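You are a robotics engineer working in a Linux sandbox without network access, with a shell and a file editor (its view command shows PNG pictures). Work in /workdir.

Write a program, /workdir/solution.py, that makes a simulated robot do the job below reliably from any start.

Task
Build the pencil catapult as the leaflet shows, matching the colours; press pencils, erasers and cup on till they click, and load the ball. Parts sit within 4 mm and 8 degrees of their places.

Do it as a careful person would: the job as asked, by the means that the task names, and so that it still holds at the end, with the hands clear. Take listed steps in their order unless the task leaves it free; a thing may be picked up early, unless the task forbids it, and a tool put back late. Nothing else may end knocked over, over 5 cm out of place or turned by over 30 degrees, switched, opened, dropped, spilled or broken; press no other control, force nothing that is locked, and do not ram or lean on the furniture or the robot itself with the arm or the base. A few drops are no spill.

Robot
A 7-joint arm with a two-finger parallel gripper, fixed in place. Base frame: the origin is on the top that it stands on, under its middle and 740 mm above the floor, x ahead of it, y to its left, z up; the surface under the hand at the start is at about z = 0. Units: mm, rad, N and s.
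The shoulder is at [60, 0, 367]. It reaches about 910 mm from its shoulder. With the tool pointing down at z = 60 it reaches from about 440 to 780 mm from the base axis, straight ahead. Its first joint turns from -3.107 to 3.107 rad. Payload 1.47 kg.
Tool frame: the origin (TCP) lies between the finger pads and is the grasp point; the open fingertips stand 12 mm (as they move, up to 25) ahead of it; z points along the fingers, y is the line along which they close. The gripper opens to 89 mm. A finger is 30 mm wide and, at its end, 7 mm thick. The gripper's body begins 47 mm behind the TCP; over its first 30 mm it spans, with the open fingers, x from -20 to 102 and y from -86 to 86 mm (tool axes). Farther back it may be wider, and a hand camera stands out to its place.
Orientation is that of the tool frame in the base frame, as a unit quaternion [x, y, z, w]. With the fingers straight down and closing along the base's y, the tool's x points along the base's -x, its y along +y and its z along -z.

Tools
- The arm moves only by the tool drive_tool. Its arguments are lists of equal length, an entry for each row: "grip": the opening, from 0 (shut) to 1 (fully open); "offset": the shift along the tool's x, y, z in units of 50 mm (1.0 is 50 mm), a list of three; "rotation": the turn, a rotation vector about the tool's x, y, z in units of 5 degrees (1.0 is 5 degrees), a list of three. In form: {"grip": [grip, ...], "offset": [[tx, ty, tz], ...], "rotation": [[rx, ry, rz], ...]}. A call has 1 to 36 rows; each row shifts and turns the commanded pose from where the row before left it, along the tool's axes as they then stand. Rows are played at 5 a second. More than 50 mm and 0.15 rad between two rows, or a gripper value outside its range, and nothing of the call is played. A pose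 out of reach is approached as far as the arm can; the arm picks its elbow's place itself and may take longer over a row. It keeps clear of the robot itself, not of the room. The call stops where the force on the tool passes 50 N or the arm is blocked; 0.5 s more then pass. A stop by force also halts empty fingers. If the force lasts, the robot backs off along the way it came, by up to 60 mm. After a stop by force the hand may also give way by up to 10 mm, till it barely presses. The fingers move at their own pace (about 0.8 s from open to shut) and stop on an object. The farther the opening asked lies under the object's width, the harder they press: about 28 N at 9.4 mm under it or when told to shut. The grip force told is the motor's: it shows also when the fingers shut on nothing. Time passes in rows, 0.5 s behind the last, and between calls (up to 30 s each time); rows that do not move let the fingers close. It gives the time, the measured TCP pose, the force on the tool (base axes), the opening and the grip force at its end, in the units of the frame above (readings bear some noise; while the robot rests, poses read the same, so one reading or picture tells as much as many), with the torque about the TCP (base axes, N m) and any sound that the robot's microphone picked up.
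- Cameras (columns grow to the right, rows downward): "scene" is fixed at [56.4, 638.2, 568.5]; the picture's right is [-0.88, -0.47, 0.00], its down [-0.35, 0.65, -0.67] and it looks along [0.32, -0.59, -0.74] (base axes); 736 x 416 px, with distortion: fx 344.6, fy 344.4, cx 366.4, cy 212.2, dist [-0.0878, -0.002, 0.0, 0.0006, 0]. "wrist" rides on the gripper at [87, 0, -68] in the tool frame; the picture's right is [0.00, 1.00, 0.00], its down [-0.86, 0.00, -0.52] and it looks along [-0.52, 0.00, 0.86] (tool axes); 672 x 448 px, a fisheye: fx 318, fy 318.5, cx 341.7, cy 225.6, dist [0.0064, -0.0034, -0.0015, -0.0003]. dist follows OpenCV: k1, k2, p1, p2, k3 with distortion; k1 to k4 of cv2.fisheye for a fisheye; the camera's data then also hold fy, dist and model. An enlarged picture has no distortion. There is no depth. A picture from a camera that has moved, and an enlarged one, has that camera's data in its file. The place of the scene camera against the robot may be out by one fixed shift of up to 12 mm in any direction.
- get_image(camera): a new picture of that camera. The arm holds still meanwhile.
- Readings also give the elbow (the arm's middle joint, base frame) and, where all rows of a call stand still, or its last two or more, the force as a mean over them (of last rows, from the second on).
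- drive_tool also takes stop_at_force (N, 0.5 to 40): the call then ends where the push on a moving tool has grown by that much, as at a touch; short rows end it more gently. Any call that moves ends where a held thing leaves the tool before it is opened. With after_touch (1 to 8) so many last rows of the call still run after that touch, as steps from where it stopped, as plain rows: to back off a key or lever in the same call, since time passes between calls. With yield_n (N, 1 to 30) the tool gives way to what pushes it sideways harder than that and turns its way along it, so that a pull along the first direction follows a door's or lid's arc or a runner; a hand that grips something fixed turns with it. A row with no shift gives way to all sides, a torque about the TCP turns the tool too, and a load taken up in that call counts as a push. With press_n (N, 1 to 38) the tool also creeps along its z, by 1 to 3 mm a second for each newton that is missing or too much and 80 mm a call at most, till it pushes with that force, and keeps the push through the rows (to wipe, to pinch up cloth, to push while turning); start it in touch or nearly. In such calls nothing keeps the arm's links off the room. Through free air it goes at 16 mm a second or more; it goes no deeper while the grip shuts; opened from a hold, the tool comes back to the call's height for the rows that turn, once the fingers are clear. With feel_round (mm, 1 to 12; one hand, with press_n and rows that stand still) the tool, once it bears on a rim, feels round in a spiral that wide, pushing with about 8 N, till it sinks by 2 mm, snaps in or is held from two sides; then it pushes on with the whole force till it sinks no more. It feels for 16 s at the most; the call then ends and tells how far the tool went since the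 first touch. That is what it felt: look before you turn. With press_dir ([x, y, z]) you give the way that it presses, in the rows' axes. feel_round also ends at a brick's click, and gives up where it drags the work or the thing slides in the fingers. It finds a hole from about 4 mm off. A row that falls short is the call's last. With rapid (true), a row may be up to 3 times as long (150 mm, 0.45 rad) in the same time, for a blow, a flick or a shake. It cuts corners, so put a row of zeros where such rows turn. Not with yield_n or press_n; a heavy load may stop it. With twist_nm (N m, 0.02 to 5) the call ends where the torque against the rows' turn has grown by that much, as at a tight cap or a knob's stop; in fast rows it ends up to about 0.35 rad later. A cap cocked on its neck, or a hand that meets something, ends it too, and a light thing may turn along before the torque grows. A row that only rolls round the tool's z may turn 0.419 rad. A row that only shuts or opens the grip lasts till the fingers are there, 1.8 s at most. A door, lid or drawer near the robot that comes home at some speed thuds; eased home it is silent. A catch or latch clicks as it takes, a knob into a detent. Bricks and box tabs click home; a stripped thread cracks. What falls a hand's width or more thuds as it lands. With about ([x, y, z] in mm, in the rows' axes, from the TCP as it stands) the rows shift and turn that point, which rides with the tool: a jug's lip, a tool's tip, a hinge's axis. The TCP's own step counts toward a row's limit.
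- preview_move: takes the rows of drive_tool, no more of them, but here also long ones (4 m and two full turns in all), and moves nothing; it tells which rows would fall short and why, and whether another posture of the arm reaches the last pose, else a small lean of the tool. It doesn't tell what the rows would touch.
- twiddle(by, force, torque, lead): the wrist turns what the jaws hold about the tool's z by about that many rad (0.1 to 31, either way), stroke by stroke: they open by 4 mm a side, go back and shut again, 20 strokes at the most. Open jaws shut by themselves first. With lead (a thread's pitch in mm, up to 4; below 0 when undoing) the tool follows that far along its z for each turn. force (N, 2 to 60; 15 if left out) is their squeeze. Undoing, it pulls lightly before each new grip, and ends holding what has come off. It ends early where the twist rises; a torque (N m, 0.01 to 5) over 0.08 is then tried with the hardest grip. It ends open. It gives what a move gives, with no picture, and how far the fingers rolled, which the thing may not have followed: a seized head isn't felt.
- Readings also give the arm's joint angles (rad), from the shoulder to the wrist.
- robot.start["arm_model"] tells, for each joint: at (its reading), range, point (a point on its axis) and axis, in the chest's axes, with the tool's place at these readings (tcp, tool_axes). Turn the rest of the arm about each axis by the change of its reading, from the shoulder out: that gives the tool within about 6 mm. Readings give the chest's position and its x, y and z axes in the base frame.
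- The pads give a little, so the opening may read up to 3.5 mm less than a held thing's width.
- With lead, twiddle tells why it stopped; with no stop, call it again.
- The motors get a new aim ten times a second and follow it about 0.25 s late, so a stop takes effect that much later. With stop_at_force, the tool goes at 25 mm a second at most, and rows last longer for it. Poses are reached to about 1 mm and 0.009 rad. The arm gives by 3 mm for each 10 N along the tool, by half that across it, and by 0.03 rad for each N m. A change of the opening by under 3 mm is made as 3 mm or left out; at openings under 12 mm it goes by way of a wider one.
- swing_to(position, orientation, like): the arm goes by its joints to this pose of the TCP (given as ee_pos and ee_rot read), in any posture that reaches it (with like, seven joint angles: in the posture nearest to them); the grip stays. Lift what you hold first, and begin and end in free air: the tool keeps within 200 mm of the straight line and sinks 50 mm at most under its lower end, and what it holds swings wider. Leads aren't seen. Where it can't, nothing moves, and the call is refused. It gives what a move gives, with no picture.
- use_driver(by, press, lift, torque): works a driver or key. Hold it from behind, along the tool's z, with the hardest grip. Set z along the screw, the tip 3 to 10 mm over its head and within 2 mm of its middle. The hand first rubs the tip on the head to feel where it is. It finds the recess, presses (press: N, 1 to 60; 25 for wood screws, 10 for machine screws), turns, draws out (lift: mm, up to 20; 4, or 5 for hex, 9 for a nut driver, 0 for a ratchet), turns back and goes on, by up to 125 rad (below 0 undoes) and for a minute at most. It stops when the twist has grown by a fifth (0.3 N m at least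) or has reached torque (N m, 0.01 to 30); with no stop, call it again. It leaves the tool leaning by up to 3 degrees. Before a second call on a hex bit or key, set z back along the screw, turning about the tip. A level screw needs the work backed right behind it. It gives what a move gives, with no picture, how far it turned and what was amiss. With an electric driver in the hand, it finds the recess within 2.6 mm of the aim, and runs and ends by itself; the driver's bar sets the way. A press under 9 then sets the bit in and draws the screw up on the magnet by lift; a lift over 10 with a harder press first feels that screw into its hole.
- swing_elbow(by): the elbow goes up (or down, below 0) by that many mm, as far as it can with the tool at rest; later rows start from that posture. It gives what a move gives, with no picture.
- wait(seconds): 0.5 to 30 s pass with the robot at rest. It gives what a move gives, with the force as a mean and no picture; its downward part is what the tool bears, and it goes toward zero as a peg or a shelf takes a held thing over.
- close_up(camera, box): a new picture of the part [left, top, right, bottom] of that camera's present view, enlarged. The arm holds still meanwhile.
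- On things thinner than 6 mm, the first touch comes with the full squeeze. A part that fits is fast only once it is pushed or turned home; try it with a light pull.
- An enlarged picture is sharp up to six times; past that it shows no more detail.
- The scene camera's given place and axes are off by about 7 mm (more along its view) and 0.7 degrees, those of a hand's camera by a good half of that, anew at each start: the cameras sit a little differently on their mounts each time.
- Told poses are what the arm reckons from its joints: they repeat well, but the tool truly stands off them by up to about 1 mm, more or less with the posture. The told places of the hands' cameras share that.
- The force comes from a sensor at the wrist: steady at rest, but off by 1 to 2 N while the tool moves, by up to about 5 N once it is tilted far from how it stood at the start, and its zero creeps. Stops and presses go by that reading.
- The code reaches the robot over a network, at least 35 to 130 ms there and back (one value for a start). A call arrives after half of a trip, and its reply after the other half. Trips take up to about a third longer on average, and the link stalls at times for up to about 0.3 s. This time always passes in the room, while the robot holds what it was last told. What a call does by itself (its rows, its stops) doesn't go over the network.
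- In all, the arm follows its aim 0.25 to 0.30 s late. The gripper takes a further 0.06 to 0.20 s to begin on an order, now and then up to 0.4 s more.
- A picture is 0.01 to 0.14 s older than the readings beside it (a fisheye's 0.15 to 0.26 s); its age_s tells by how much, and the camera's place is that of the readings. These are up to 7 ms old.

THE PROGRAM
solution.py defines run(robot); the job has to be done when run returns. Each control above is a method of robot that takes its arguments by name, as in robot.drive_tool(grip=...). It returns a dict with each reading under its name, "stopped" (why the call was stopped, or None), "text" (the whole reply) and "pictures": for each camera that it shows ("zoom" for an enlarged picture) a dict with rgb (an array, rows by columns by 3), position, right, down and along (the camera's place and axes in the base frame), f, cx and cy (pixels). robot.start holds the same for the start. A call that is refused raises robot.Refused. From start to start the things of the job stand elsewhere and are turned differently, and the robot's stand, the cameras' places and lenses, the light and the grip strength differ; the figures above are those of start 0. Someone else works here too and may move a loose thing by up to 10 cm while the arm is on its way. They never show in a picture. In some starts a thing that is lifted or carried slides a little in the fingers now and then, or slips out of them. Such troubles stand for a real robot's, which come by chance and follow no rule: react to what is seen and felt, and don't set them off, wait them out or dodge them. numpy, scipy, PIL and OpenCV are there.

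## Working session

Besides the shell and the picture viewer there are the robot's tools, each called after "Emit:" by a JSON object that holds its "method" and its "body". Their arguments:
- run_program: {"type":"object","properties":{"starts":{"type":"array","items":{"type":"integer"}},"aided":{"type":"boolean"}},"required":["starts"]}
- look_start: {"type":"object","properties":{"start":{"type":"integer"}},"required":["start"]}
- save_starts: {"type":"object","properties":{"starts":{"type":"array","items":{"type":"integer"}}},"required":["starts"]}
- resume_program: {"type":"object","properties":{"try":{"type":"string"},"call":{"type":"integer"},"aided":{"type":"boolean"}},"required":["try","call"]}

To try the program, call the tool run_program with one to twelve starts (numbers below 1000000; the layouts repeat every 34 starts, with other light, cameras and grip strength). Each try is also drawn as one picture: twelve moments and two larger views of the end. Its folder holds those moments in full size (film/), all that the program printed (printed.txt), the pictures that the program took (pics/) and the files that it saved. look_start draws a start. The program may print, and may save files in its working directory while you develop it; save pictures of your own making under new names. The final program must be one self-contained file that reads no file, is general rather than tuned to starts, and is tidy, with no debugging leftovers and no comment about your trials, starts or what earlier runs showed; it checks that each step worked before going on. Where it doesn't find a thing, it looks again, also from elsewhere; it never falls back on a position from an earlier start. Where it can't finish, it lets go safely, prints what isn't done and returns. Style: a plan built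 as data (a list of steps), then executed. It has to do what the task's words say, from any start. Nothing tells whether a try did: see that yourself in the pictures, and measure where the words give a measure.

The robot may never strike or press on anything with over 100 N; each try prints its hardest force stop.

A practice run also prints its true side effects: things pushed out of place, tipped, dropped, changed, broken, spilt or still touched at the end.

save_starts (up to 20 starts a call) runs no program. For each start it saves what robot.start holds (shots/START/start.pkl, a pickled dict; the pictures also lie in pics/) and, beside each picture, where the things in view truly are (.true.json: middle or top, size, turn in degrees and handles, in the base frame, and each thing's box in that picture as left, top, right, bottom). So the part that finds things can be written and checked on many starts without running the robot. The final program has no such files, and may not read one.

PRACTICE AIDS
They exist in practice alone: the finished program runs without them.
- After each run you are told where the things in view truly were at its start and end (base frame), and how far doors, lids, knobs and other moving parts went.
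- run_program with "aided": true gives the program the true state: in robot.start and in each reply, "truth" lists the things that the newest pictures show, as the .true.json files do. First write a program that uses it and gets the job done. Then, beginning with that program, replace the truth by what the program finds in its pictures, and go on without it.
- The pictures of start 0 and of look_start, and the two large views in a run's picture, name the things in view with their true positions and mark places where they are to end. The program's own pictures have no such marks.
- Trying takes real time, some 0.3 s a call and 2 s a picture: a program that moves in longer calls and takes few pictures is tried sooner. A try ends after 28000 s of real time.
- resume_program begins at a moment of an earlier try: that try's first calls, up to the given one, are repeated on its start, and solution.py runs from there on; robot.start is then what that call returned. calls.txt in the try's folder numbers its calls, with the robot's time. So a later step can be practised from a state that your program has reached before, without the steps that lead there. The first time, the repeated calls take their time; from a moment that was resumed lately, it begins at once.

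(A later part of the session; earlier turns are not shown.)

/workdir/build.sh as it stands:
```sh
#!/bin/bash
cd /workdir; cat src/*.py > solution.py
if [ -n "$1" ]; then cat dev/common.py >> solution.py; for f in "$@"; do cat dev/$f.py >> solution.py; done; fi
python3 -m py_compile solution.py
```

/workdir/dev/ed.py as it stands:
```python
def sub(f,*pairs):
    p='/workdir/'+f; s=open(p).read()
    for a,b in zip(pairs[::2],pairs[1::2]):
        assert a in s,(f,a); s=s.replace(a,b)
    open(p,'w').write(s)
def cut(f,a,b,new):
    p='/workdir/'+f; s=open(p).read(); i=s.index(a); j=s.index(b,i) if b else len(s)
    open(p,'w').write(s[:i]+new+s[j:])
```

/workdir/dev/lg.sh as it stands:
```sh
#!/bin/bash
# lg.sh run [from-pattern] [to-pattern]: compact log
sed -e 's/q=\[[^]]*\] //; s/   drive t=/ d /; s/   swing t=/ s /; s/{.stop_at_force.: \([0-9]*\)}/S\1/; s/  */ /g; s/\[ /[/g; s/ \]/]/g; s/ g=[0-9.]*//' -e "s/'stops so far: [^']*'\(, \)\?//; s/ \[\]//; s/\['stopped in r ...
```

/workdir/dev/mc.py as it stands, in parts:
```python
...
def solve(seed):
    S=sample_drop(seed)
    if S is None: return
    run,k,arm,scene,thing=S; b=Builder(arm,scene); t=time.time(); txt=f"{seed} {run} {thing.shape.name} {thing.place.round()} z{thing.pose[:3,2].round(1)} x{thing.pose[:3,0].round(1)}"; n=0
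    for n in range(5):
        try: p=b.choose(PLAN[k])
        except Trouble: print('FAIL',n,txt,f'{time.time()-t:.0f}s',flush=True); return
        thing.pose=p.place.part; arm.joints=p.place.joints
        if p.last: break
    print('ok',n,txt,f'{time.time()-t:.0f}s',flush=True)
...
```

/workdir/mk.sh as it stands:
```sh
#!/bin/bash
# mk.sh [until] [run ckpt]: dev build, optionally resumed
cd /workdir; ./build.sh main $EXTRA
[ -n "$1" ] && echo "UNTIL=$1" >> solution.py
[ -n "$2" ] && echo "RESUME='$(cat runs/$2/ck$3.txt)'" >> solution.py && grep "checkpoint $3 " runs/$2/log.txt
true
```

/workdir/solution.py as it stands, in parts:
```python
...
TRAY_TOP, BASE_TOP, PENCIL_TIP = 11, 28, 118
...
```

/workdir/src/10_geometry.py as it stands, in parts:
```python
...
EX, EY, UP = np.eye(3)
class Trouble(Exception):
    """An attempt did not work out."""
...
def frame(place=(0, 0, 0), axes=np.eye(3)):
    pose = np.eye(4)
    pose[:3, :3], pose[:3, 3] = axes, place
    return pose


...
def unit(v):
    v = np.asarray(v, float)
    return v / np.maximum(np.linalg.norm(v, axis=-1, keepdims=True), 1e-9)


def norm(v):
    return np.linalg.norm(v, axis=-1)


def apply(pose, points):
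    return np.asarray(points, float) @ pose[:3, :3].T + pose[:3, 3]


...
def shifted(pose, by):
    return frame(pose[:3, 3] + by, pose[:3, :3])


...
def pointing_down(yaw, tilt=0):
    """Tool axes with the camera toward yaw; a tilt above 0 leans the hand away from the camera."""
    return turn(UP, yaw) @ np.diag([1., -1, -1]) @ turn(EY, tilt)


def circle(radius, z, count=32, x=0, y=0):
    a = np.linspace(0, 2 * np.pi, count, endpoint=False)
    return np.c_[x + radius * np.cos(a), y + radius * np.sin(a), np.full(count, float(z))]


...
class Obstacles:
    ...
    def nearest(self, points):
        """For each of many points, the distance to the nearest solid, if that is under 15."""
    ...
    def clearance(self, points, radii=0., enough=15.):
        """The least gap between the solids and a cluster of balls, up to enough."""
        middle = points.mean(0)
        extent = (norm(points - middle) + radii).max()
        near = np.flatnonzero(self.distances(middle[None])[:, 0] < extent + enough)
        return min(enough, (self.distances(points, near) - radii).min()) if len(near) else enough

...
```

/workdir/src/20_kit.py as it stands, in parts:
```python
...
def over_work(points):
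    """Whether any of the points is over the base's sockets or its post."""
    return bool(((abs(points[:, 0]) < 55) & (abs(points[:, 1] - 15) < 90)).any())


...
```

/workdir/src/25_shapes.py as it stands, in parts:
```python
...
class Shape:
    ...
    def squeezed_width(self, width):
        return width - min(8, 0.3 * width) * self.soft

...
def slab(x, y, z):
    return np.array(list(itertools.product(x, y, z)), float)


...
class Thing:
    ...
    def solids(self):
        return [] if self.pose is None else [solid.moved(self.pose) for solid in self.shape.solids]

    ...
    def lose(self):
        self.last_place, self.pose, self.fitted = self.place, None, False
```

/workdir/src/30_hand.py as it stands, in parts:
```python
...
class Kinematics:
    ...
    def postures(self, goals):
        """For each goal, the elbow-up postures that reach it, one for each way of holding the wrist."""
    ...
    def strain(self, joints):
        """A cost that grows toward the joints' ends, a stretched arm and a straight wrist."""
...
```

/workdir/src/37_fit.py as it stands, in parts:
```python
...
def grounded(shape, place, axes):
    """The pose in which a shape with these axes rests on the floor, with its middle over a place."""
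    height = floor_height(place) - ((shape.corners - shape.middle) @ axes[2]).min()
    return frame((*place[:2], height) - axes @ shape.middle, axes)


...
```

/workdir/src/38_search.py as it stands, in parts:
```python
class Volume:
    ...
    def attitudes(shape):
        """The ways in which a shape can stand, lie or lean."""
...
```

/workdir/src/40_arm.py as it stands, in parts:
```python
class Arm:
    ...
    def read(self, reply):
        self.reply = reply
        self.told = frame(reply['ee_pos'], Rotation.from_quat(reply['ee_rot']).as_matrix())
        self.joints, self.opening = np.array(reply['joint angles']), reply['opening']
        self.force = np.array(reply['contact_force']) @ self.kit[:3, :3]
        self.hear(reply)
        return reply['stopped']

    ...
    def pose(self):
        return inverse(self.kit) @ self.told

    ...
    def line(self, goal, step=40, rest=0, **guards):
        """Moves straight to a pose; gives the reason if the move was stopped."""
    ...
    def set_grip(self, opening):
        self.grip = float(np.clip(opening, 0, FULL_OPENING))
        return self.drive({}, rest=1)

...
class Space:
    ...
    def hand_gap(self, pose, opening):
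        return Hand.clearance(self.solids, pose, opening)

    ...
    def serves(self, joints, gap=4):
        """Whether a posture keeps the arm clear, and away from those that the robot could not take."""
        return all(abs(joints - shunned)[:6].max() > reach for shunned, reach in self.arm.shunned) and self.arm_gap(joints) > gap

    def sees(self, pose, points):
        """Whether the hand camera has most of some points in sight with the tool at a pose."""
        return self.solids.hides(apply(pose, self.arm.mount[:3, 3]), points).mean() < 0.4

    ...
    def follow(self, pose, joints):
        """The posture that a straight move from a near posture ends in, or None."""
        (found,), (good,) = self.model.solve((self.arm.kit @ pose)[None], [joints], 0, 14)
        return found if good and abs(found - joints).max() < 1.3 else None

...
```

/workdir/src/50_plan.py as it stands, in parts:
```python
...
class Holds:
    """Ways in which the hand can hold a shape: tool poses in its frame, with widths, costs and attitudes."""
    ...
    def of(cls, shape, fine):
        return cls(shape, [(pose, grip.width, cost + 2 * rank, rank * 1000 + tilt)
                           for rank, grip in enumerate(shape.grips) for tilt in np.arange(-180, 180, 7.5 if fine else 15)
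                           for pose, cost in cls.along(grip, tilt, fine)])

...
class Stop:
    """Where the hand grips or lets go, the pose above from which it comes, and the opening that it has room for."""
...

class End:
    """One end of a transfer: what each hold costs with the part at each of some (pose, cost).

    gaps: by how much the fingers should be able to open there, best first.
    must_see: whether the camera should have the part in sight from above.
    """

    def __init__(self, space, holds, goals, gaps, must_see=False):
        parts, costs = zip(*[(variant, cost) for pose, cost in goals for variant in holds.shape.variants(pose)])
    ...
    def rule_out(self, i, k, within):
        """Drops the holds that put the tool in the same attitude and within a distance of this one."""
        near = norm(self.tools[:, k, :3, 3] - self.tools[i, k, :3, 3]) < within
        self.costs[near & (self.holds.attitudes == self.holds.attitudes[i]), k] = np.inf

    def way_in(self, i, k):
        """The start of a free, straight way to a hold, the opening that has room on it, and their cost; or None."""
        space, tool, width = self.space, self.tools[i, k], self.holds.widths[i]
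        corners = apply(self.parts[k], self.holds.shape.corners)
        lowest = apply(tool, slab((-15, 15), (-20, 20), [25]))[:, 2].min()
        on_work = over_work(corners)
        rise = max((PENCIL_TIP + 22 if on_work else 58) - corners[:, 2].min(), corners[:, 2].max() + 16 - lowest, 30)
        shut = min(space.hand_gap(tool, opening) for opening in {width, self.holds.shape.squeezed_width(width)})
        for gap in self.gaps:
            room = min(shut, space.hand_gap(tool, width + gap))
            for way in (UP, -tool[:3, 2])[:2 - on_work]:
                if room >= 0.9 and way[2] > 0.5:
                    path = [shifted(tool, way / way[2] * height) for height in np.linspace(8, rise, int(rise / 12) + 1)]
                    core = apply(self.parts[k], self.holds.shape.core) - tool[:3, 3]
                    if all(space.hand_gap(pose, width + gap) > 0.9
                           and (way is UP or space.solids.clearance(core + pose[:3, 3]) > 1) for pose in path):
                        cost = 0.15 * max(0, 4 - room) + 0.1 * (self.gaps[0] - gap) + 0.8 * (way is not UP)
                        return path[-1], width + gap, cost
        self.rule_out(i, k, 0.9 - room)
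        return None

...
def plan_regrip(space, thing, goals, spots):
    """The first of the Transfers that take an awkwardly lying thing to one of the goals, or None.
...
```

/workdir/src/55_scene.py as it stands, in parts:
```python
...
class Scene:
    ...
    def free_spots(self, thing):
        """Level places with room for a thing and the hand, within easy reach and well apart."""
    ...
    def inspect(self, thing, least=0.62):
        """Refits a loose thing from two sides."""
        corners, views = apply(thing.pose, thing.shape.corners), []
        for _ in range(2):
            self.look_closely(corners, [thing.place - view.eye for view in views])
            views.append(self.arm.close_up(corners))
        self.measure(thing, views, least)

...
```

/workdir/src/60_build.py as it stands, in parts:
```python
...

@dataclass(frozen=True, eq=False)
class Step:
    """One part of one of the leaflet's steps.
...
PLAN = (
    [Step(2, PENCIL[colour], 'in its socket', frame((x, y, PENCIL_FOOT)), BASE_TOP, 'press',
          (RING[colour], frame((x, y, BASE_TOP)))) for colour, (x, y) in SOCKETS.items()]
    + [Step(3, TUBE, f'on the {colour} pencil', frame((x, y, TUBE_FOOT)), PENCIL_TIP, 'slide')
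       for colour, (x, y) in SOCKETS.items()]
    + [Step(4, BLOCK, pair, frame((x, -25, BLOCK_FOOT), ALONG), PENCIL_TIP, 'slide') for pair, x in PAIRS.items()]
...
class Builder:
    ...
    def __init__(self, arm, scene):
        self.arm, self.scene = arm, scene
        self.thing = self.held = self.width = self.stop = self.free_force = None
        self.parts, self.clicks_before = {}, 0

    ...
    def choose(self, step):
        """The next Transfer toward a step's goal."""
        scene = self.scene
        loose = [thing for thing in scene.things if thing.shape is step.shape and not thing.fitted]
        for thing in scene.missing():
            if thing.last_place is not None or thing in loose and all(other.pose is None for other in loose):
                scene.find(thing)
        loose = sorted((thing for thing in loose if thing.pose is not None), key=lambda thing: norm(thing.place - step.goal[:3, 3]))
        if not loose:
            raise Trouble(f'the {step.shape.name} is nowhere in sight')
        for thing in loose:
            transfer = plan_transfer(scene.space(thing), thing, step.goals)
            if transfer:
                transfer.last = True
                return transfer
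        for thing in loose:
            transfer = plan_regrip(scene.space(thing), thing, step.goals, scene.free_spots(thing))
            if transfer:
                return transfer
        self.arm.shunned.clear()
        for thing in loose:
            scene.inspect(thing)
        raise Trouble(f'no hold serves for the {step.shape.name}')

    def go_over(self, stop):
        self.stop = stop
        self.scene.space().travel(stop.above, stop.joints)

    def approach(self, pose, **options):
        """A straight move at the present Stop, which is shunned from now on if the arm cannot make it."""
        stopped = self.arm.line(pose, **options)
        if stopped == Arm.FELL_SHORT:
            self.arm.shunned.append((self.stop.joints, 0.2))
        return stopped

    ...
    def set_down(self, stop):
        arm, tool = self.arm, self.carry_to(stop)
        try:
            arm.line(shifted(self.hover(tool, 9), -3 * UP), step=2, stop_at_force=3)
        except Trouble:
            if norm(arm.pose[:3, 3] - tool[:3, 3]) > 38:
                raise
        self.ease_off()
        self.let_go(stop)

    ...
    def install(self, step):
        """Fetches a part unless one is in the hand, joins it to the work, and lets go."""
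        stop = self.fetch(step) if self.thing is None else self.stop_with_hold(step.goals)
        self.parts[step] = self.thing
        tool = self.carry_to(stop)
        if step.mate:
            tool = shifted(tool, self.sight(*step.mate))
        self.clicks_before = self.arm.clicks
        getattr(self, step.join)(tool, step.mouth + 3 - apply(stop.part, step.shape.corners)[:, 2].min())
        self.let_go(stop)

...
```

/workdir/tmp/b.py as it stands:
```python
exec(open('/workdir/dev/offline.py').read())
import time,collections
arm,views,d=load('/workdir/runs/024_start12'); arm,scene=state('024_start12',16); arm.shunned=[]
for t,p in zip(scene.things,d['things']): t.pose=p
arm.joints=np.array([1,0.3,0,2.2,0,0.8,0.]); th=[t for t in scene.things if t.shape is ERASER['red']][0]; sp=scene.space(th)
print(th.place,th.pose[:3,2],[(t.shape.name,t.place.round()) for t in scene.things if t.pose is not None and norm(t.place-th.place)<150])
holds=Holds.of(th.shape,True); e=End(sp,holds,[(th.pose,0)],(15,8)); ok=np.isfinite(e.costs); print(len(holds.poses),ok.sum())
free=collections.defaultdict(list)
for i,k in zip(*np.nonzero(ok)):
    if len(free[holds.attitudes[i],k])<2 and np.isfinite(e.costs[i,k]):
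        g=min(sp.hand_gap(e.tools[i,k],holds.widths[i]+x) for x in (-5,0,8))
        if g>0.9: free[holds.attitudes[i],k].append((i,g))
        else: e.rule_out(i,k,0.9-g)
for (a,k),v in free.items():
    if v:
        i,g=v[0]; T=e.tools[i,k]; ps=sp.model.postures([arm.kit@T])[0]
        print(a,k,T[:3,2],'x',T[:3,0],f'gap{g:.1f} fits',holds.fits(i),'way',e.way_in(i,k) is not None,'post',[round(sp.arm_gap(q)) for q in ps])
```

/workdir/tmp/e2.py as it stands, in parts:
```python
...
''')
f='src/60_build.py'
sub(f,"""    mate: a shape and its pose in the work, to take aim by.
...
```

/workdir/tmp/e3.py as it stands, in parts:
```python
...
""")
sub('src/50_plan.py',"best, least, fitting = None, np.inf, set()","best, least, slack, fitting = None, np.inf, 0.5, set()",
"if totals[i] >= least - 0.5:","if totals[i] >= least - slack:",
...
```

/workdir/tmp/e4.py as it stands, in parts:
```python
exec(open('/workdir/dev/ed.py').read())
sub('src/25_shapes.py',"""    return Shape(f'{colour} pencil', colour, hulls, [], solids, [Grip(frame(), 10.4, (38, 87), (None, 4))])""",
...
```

```bash
cd /workdir; cat > tmp/e.py <<'EOF'
exec(open('/workdir/dev/ed.py').read())
cut('src/50_plan.py',"    def way_in(self","@dataclass\nclass Transfer",'''    def ways_in(self, i, k):
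        """The starts of the free, straight ways to a hold, with the opening that has room on them and their cost."""
        space, tool, width = self.space, self.tools[i, k], self.holds.widths[i]
        corners = apply(self.parts[k], self.holds.shape.corners)
        core = apply(self.parts[k], self.holds.shape.core) - tool[:3, 3]
        shut = min(space.hand_gap(tool, opening) for opening in {width, self.holds.shape.squeezed_width(width)})
        for gap in self.gaps:
            room = min(shut, space.hand_gap(tool, width + gap))
            for path in ways_out(tool, corners) if room >= 0.9 else ():
                slants = norm((path[-1] - tool)[:2, 3]) > 1
                if all(space.hand_gap(pose, width + gap) > 0.9
                       and (not slants or space.solids.clearance(core + pose[:3, 3]) > 1) for pose in path):
                    yield path[-1], width + gap, 0.15 * max(0, 4 - room) + 0.1 * (self.gaps[0] - gap) + 0.8 * slants
        self.rule_out(i, k, 0.9 - room)

    def examine(self, i, k, near):
        space, tool, above = self.space, self.tools[i, k], None
        seeds = sorted(self.postures[self.holds.attitudes[i], k], key=lambda q: space.model.strain(q) + 0.2 * abs(q - near).max())
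        for above, opening, cost in self.ways_in(i, k):
            cost += 1.5 * (self.must_see and not space.sees(above, apply(self.parts[k], self.holds.shape.corners)))
            for seed in seeds:
                low = space.follow(tool, seed)
                high = None if low is None else space.follow(above, low)
                if high is not None and space.serves(low) and space.serves(high):
                    cost += 0.5 * space.model.strain(high) + 0.1 * abs(high - near).max() + abs(high - low).max() ** 2
                    return Stop(self.parts[k], tool, above, high, opening, cost)
        if above is not None:
            self.rule_out(i, k, 15)
        return None


''')
sub('src/50_plan.py',"class End:",'''def ways_out(tool, corners):
    """Poses from a tool's pose at a part to clear above it: straight up, and away from the work also back along the tool."""
    lowest, on_work = apply(tool, slab((-15, 15), (-20, 20), [25]))[:, 2].min(), over_work(corners)
    rise = max((PENCIL_TIP + 22 if on_work else 58) - corners[:, 2].min(), corners[:, 2].max() + 16 - lowest, 30)
    ways = [UP] + [-tool[:3, 2]] * bool(not on_work and 0.5 < -tool[2, 2] < 0.99)
    return [[shifted(tool, way / way[2] * height) for height in np.linspace(8, rise, int(rise / 12) + 1)] for way in ways]


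class End:''')
s=open('/workdir/src/50_plan.py').read().rstrip('\n')+'''


def plan_shove(space, around, thing):
    """A Stop beside a hemmed-in thing and the shift by which the shut fingertips push it to where more holds fit; or None.

    space holds the thing, and around does not.
    """
    shape, corners = thing.shape, apply(thing.pose, thing.shape.corners)

    def room_after(shift):
        if any(around.solids.nearest(apply(shifted(thing.pose, share * shift + UP), shape.core)).min() < 1
               for share in np.linspace(0.1, 1, 10)):
            return 0
        return np.isfinite(End(around, Holds.of(shape, False), [(shifted(thing.pose, shift), 0)], (15,)).costs).sum()

    def beside(axes, way):
        height = corners[:, 2].min() + 3 - (slab((-15.5, 15.5), (-7, 7), [25]) @ axes[2]).min()
        place = (thing.place - 20 * axes[:, 2]) * [1, 1, 0] + height * UP
        reach = ((thing.place - corners) @ way).max()
        tools = (frame(place - (reach + back) * way, axes) for back in range(6, 27, 4))
        return next((tool for tool in tools if space.hand_gap(tool, 0) > 1.5), None)

    shifts = [(room_after(shift), shift) for length in (25, 50) for shift in circle(length, 0, 16)]
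    for room, shift in sorted(shifts, key=lambda option: -option[0]):
        for tilt, yaw in itertools.product((0, 20, 40, -20, 55, 70), range(0, 360, 30)) if room else ():
            tool = beside(pointing_down(yaw, tilt), unit(shift))
            if tool is None:
                continue
            push = shift + 4 * unit(shift)
            if any(around.hand_gap(shifted(tool, share * push), 0) < 1.5 for share in np.linspace(0, 1, 8)):
                continue
            for path, low in itertools.product(ways_out(tool, corners), space.postures([tool])[0]):
                ends = [space.follow(pose, low) for pose in (path[-1], shifted(tool, push))]
                if all(space.hand_gap(pose, 0) > 1.5 for pose in path) and all(q is not None and space.serves(q) for q in ends):
                    return Stop(thing.pose, tool, path[-1], ends[0], 0, 0), push
    return None


'''
open('/workdir/src/50_plan.py','w').write(s)
sub('src/60_build.py','''        for thing in loose:
            scene.inspect(thing)
        raise Trouble(f'no hold serves for the {step.shape.name}')
''','''        self.misses += 1
        for thing in loose:
            scene.inspect(thing)
            if self.misses > 1:
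                self.shove(thing)
        raise Trouble(f'no hold serves for the {step.shape.name}')

    def shove(self, thing):
        """Pushes a hemmed-in thing out with the fingertips, if they can get at it."""
        arm = self.arm
        stop, push = plan_shove(self.scene.space(), self.scene.space(thing), thing) or (None, None)
        if stop:
            arm.set_grip(0)
            self.go_over(stop)
            if not self.approach(stop.tool, stop_at_force=5):
                thing.lose()
                arm.line(shifted(stop.tool, push), step=2, stop_at_force=4)
                arm.line(stop.tool, stop_at_force=5)
            arm.line(stop.above)
''',"self.parts, self.clicks_before = {}, 0","self.parts, self.clicks_before, self.misses = {}, 0, 0",
"        self.clicks_before = self.arm.clicks\n        self.arm.shunned.clear()","        self.clicks_before, self.misses = self.arm.clicks, 0\n        self.arm.shunned.clear()")
sub('dev/mc.py',"except Trouble: print('FAIL',n,txt,f'{time.time()-t:.0f}s',flush=True); return","""except Trouble:
            t1=time.time(); sh=plan_shove(scene.space(),scene.space(thing),thing); txt+=f' SHOVE {sh and (sh[1].round(),sh[0].tool[:3,2].round(1))} {time.time()-t1:.0f}s'
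            if sh is None or n>1: print('FAIL',n,txt,f'{time.time()-t:.0f}s',flush=True); return
            thing.pose=grounded(thing.shape,thing.place+sh[1],thing.pose[:3,:3]); b.misses=0; continue""")
EOF
python3 tmp/e.py; cat > tmp/c.py <<'EOF'
exec(open('/workdir/tmp/b.py').read().split('holds=Holds')[0])
t=time.time(); p=plan_regrip(sp,th,PLAN[16].goals,scene.free_spots(th)); print(p and (p.cost,p.place.part[:3,2]),time.time()-t)
t=time.time(); s,push=plan_shove(scene.space(),sp,th); print(s.tool,s.above[:3,3],push,s.joints,time.time()-t)
EOF
export OMP_NUM_THREADS=1; (python3 tmp/c.py | cut -c1-1500; python3 dev/mc.py 32,40,43,44,50,101) > tmp/o1 2>&1 & python3 dev/mc.py 106,122,128,131,134,137,143 > tmp/o2 2>&1; wait; cat tmp/o1 tmp/o2 | cut -c1-250
```

```text
[-126.54 -270.58   19.23] [-0.56 -0.83 -0.  ] [('red eraser', array([-127., -271.,   19.])), ('ball', array([ -37., -322.,   23.]))]
None 41.06305742263794
[[  -0.77    0.     -0.64 -139.62]
 [   0.      1.      0.   -296.51]
 [   0.64    0.     -0.77   42.88]
 [   0.      0.      0.      1.  ]] [ -99.99 -296.51   90.11] [38.18 38.18  0.  ] [-0.73  0.31  1.    2.8  -0.07  0.85 -2.75] 1.907762050628662
FAIL 0 32 021_start9 red eraser [-19. -10.  46.] z[0. 0. 1.] x[ 1.  -0.2  0. ] SHOVE None 4s 67s
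FAIL 0 40 023_start15 throwing arm [-38. -73.  35.] z[-0. -0. -1.] x[ 0.9 -0.5  0. ] SHOVE None 2s 6s
FAIL 2 43 023_start18 block [  5. 165.  20.] z[ 0. -0. -1.] x[0.2 1.  0. ] SHOVE (array([38., 38.,  0.]), array([-0. , -0.3, -0.9])) 1s SHOVE (array([-21.,  50.,   0.]), array([ 0.,  0., -1.])) 1s SHOVE (array([-21., -21.,   0.]), array([ 0.,  0., -1
FAIL 0 44 021_start0 keeper [-8. -2. 32.] z[0. 0. 1.] x[ 0.6 -0.8  0. ] SHOVE None 1s 9s
FAIL 0 50 021_start11 green eraser [ 5. 40. 36.] z[-0.6 -0.8  0. ] x[-0. -0. -1.] SHOVE None 5s 49s
FAIL 0 101 021_start11 tube [  97. -213.   20.] z[ 0.9 -0.5  0. ] x[ 0. -0. -1.] SHOVE None 1s 71s
FAIL 1 106 023_start10 throwing arm [-55.  66.  35.] z[ 0. -0. -1.] x[0.6 0.8 0. ] SHOVE (array([-50.,  21.,   0.]), array([ 0.,  0., -1.])) 1s SHOVE None 0s 7s
FAIL 0 122 023_start5 red eraser [-13. -19.  36.] z[-1. -0.  0.] x[-0. -0. -1.] SHOVE None 4s 63s
FAIL 1 128 023_start18 blue eraser [ 48. -19.  36.] z[-0.9 -0.5  0. ] x[-0. -0. -1.] SHOVE (array([-27., -11.,   0.]), array([-0.3,  0. , -0.9])) 4s SHOVE None 3s 116s
FAIL 0 131 021_start6 block [24. 24. 37.] z[-0. -0. -1.] x[ 1.  -0.1  0. ] SHOVE None 3s 15s
FAIL 0 134 021_start9 green eraser [ 24. -11.  36.] z[ 0.3 -1.   0. ] x[ 0. -0. -1.] SHOVE None 4s 67s
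FAIL 0 137 023_start3 block [-24. -38.  39.] z[-0.2 -1.  -0. ] x[-1.   0.2  0. ] SHOVE None 1s 19s
FAIL 0 143 023_start16 cup [11. 49. 44.] z[ 0.7 -0.7  0. ] x[ 0. -0. -1.] SHOVE None 5s 22s
```

```bash
cd /workdir; dev/lg.sh 024_start14 | grep -v "^ s \|fit#.*measure .*sup=0.[0-7]" | grep -B5 -A1 "TROUBLE" | cut -c1-170 | head -64;  dev/lg.sh 024_start43 "cup on" | grep -v "^ s \|fit#.*measure .*sup=0.[0-7]" | head -16 | cut -c1-170
```

```text
 d 349.8 [-5.7 -191.6 89.3] F=[0.2 -0. -0.6] op=36.8 
 d 352.2 S6 [-6.1 -191.6 42.4] F=[-0.1 0. -0.5] op=36.8 
 d 353.4 [-6.1 -191.7 42.4] F=[0. 0.1 -0.6] op=22.1 
 d 354.9 S20 [-6. -191.5 64.3] F=[-0.1 -0.1 -0.7] op=22.1 
 d 356.0 [-6.5 -191.8 89.5] F=[0. 0.1 -0.5] op=8.1 ['stopped in row 1: the held thing left the tool; the commanded pose is now the measured one']
 TROUBLE the block did not come up
 TROUBLE the block slipped out of the fingers
 search v[60, 61, 62] 1.7s [('block', [-8.0, -193.0, 20.0])]
--
 d 373.3 [-7.7 -196.2 92.] F=[0. 0. -0.5] op=36.8 
 d 375.8 S6 [-7.3 -196. 45.8] F=[0. 0. -0.6] op=36.8 
 d 377.0 [-7.4 -196. 45.8] F=[-0.1 0. -0.5] op=22.1 
 d 378.5 S20 [-8.1 -196.1 67.2] F=[-0.1 -0.2 -0.7] op=22.1 
 d 379.3 [-8. -195.8 92.1] F=[-0.1 0.2 -0.7] op=22.1 
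 TROUBLE a swing was stopped: the held thing left the tool; the commanded pose is now the measured one
 TROUBLE the block slipped out of the fingers
 search v[66, 67, 68] 1.6s [('block', [-4.0, -187.0, 20.0])]
--
 d 648.7 [-208.9 178.6 88.5] F=[0.2 -0.4 -0.2] op=31.3 
 d 651.7 S6 [-209.5 178.1 29.7] F=[0.2 -0.1 -0.2] op=31.3 
 d 652.9 [-209.5 178. 29.8] F=[0.3 -0.4 0.3] op=11.5 
 d 654.3 S20 [-209. 177.6 51.8] F=[0.2 -0.2 -0.6] op=11.5 
 d 655.3 [-209. 178.4 88.3] F=[0.3 -0.2 -0.4] op=11.5 
 TROUBLE a swing was stopped: the held thing left the tool; the commanded pose is now the measured one
 TROUBLE the green eraser slipped out of the fingers
 search v[106, 107, 108] 1.3s [('green eraser', None)]
--
 d 900.3 [-88.1 -318. 89.4] F=[0.2 0.1 -0.9] op=51.3 
 d 902.8 S6 [-88.6 -318.8 42.6] F=[-0.4 0.2 -0.6] op=51.3 
 d 904.0 [-88.7 -318.8 42.6] F=[-0.3 0.3 -0.6] op=22.1 
 d 905.2 [-88.7 -318.8 42.6] F=[-0.2 0.3 -0.6] op=51.3 
 d 906.2 [-88.6 -318.6 90.5] F=[-0.2 0.5 -0.6] op=51.3 
 TROUBLE the red eraser was not gripped
 plan REGRIP to [-230. 325. 8.][-0. -1. 0.] red eraser at [-92. -323. 19.] axis [0.8 -0.59 -0.01] c=10.5 op=51.5 pick z[-0.3 -0.4 -0.87] place z[-0. -0. -1.] x[-1. 0. 0.]
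 d 938.0 [-136.9 -282.1 125.] F=[0.1 0.3 -0.8] op=51.3 
 d 939.3 [-88.7 -318. 89.7] F=[0. 0.4 -0.9] op=51.3 
 TROUBLE the red eraser is not where it was
 search v[139, 140, 141] 1.7s [('red eraser', [-136.0, -251.0, 19.0])]
## step 8, cup on the arm's peg
 plan cup at [20. 361. 16.] axis [-0.01 0.44 0.9] c=2.0 op=46.8 pick z[-0.01 0.33 -0.95] place z[-0.35 -0.61 -0.71] x[0.35 0.61 -0.71] held [17. 0. 27.] 0.6s
 d 662.1 [-40.7 362.3 131.8] F=[-0.2 -0.6 -0.9] op=47.3 
 d 663.5 [20. 363. 96.3] F=[-0.4 -0.4 -0.8] op=47.3 
 fit#87 measure cup v[104, 106] sup=0.98/0.96 n=164 d=[0.11 1.39 0.28] [-1.36 0.51 -0.26] at [19.85 357.85 7.26]
 fit#88 measure cup v[104, 106] sup=0.92/0.90 n=123 d=[0.11 1.42 0.25] [-1.18 0.36 -0.19] at [19.79 367.01 25.03]
 d 664.6 [19.9 364.9 96.2] F=[0.1 -0.3 -0.3] op=47.3 
 d 667.5 S6 [19.7 365.6 38.4] F=[-0.3 -0.5 -0.4] op=47.3 
 d 668.7 [19.7 365.5 38.3] F=[-0.3 -0.5 -0.5] op=18.0 
 d 669.9 [19.8 365.5 38.3] F=[-0.2 -0.6 -0.5] op=47.3 
 d 671.0 [20. 365.3 96.5] F=[-0.1 -0.5 -0.7] op=47.3 
 TROUBLE the cup was not gripped
 plan cup at [20. 362. 16.] axis [-0. 0.46 0.89] c=1.8 op=46.8 pick z[-0. 0.3 -0.95] place z[-0.35 -0.61 -0.71] x[0.35 0.61 -0.71] held [14. -0. 25.] 0.7s
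 d 673.1 [-39.7 363.7 128.1] F=[0.1 -0.2 -0.7] op=47.3 
 d 674.5 [20. 363.2 92.7] F=[0.1 -0.3 -0.7] op=47.3 
 TROUBLE the cup is not where it was
```

```bash
cd /workdir; ./mk.sh
```

```text
(no output)
```

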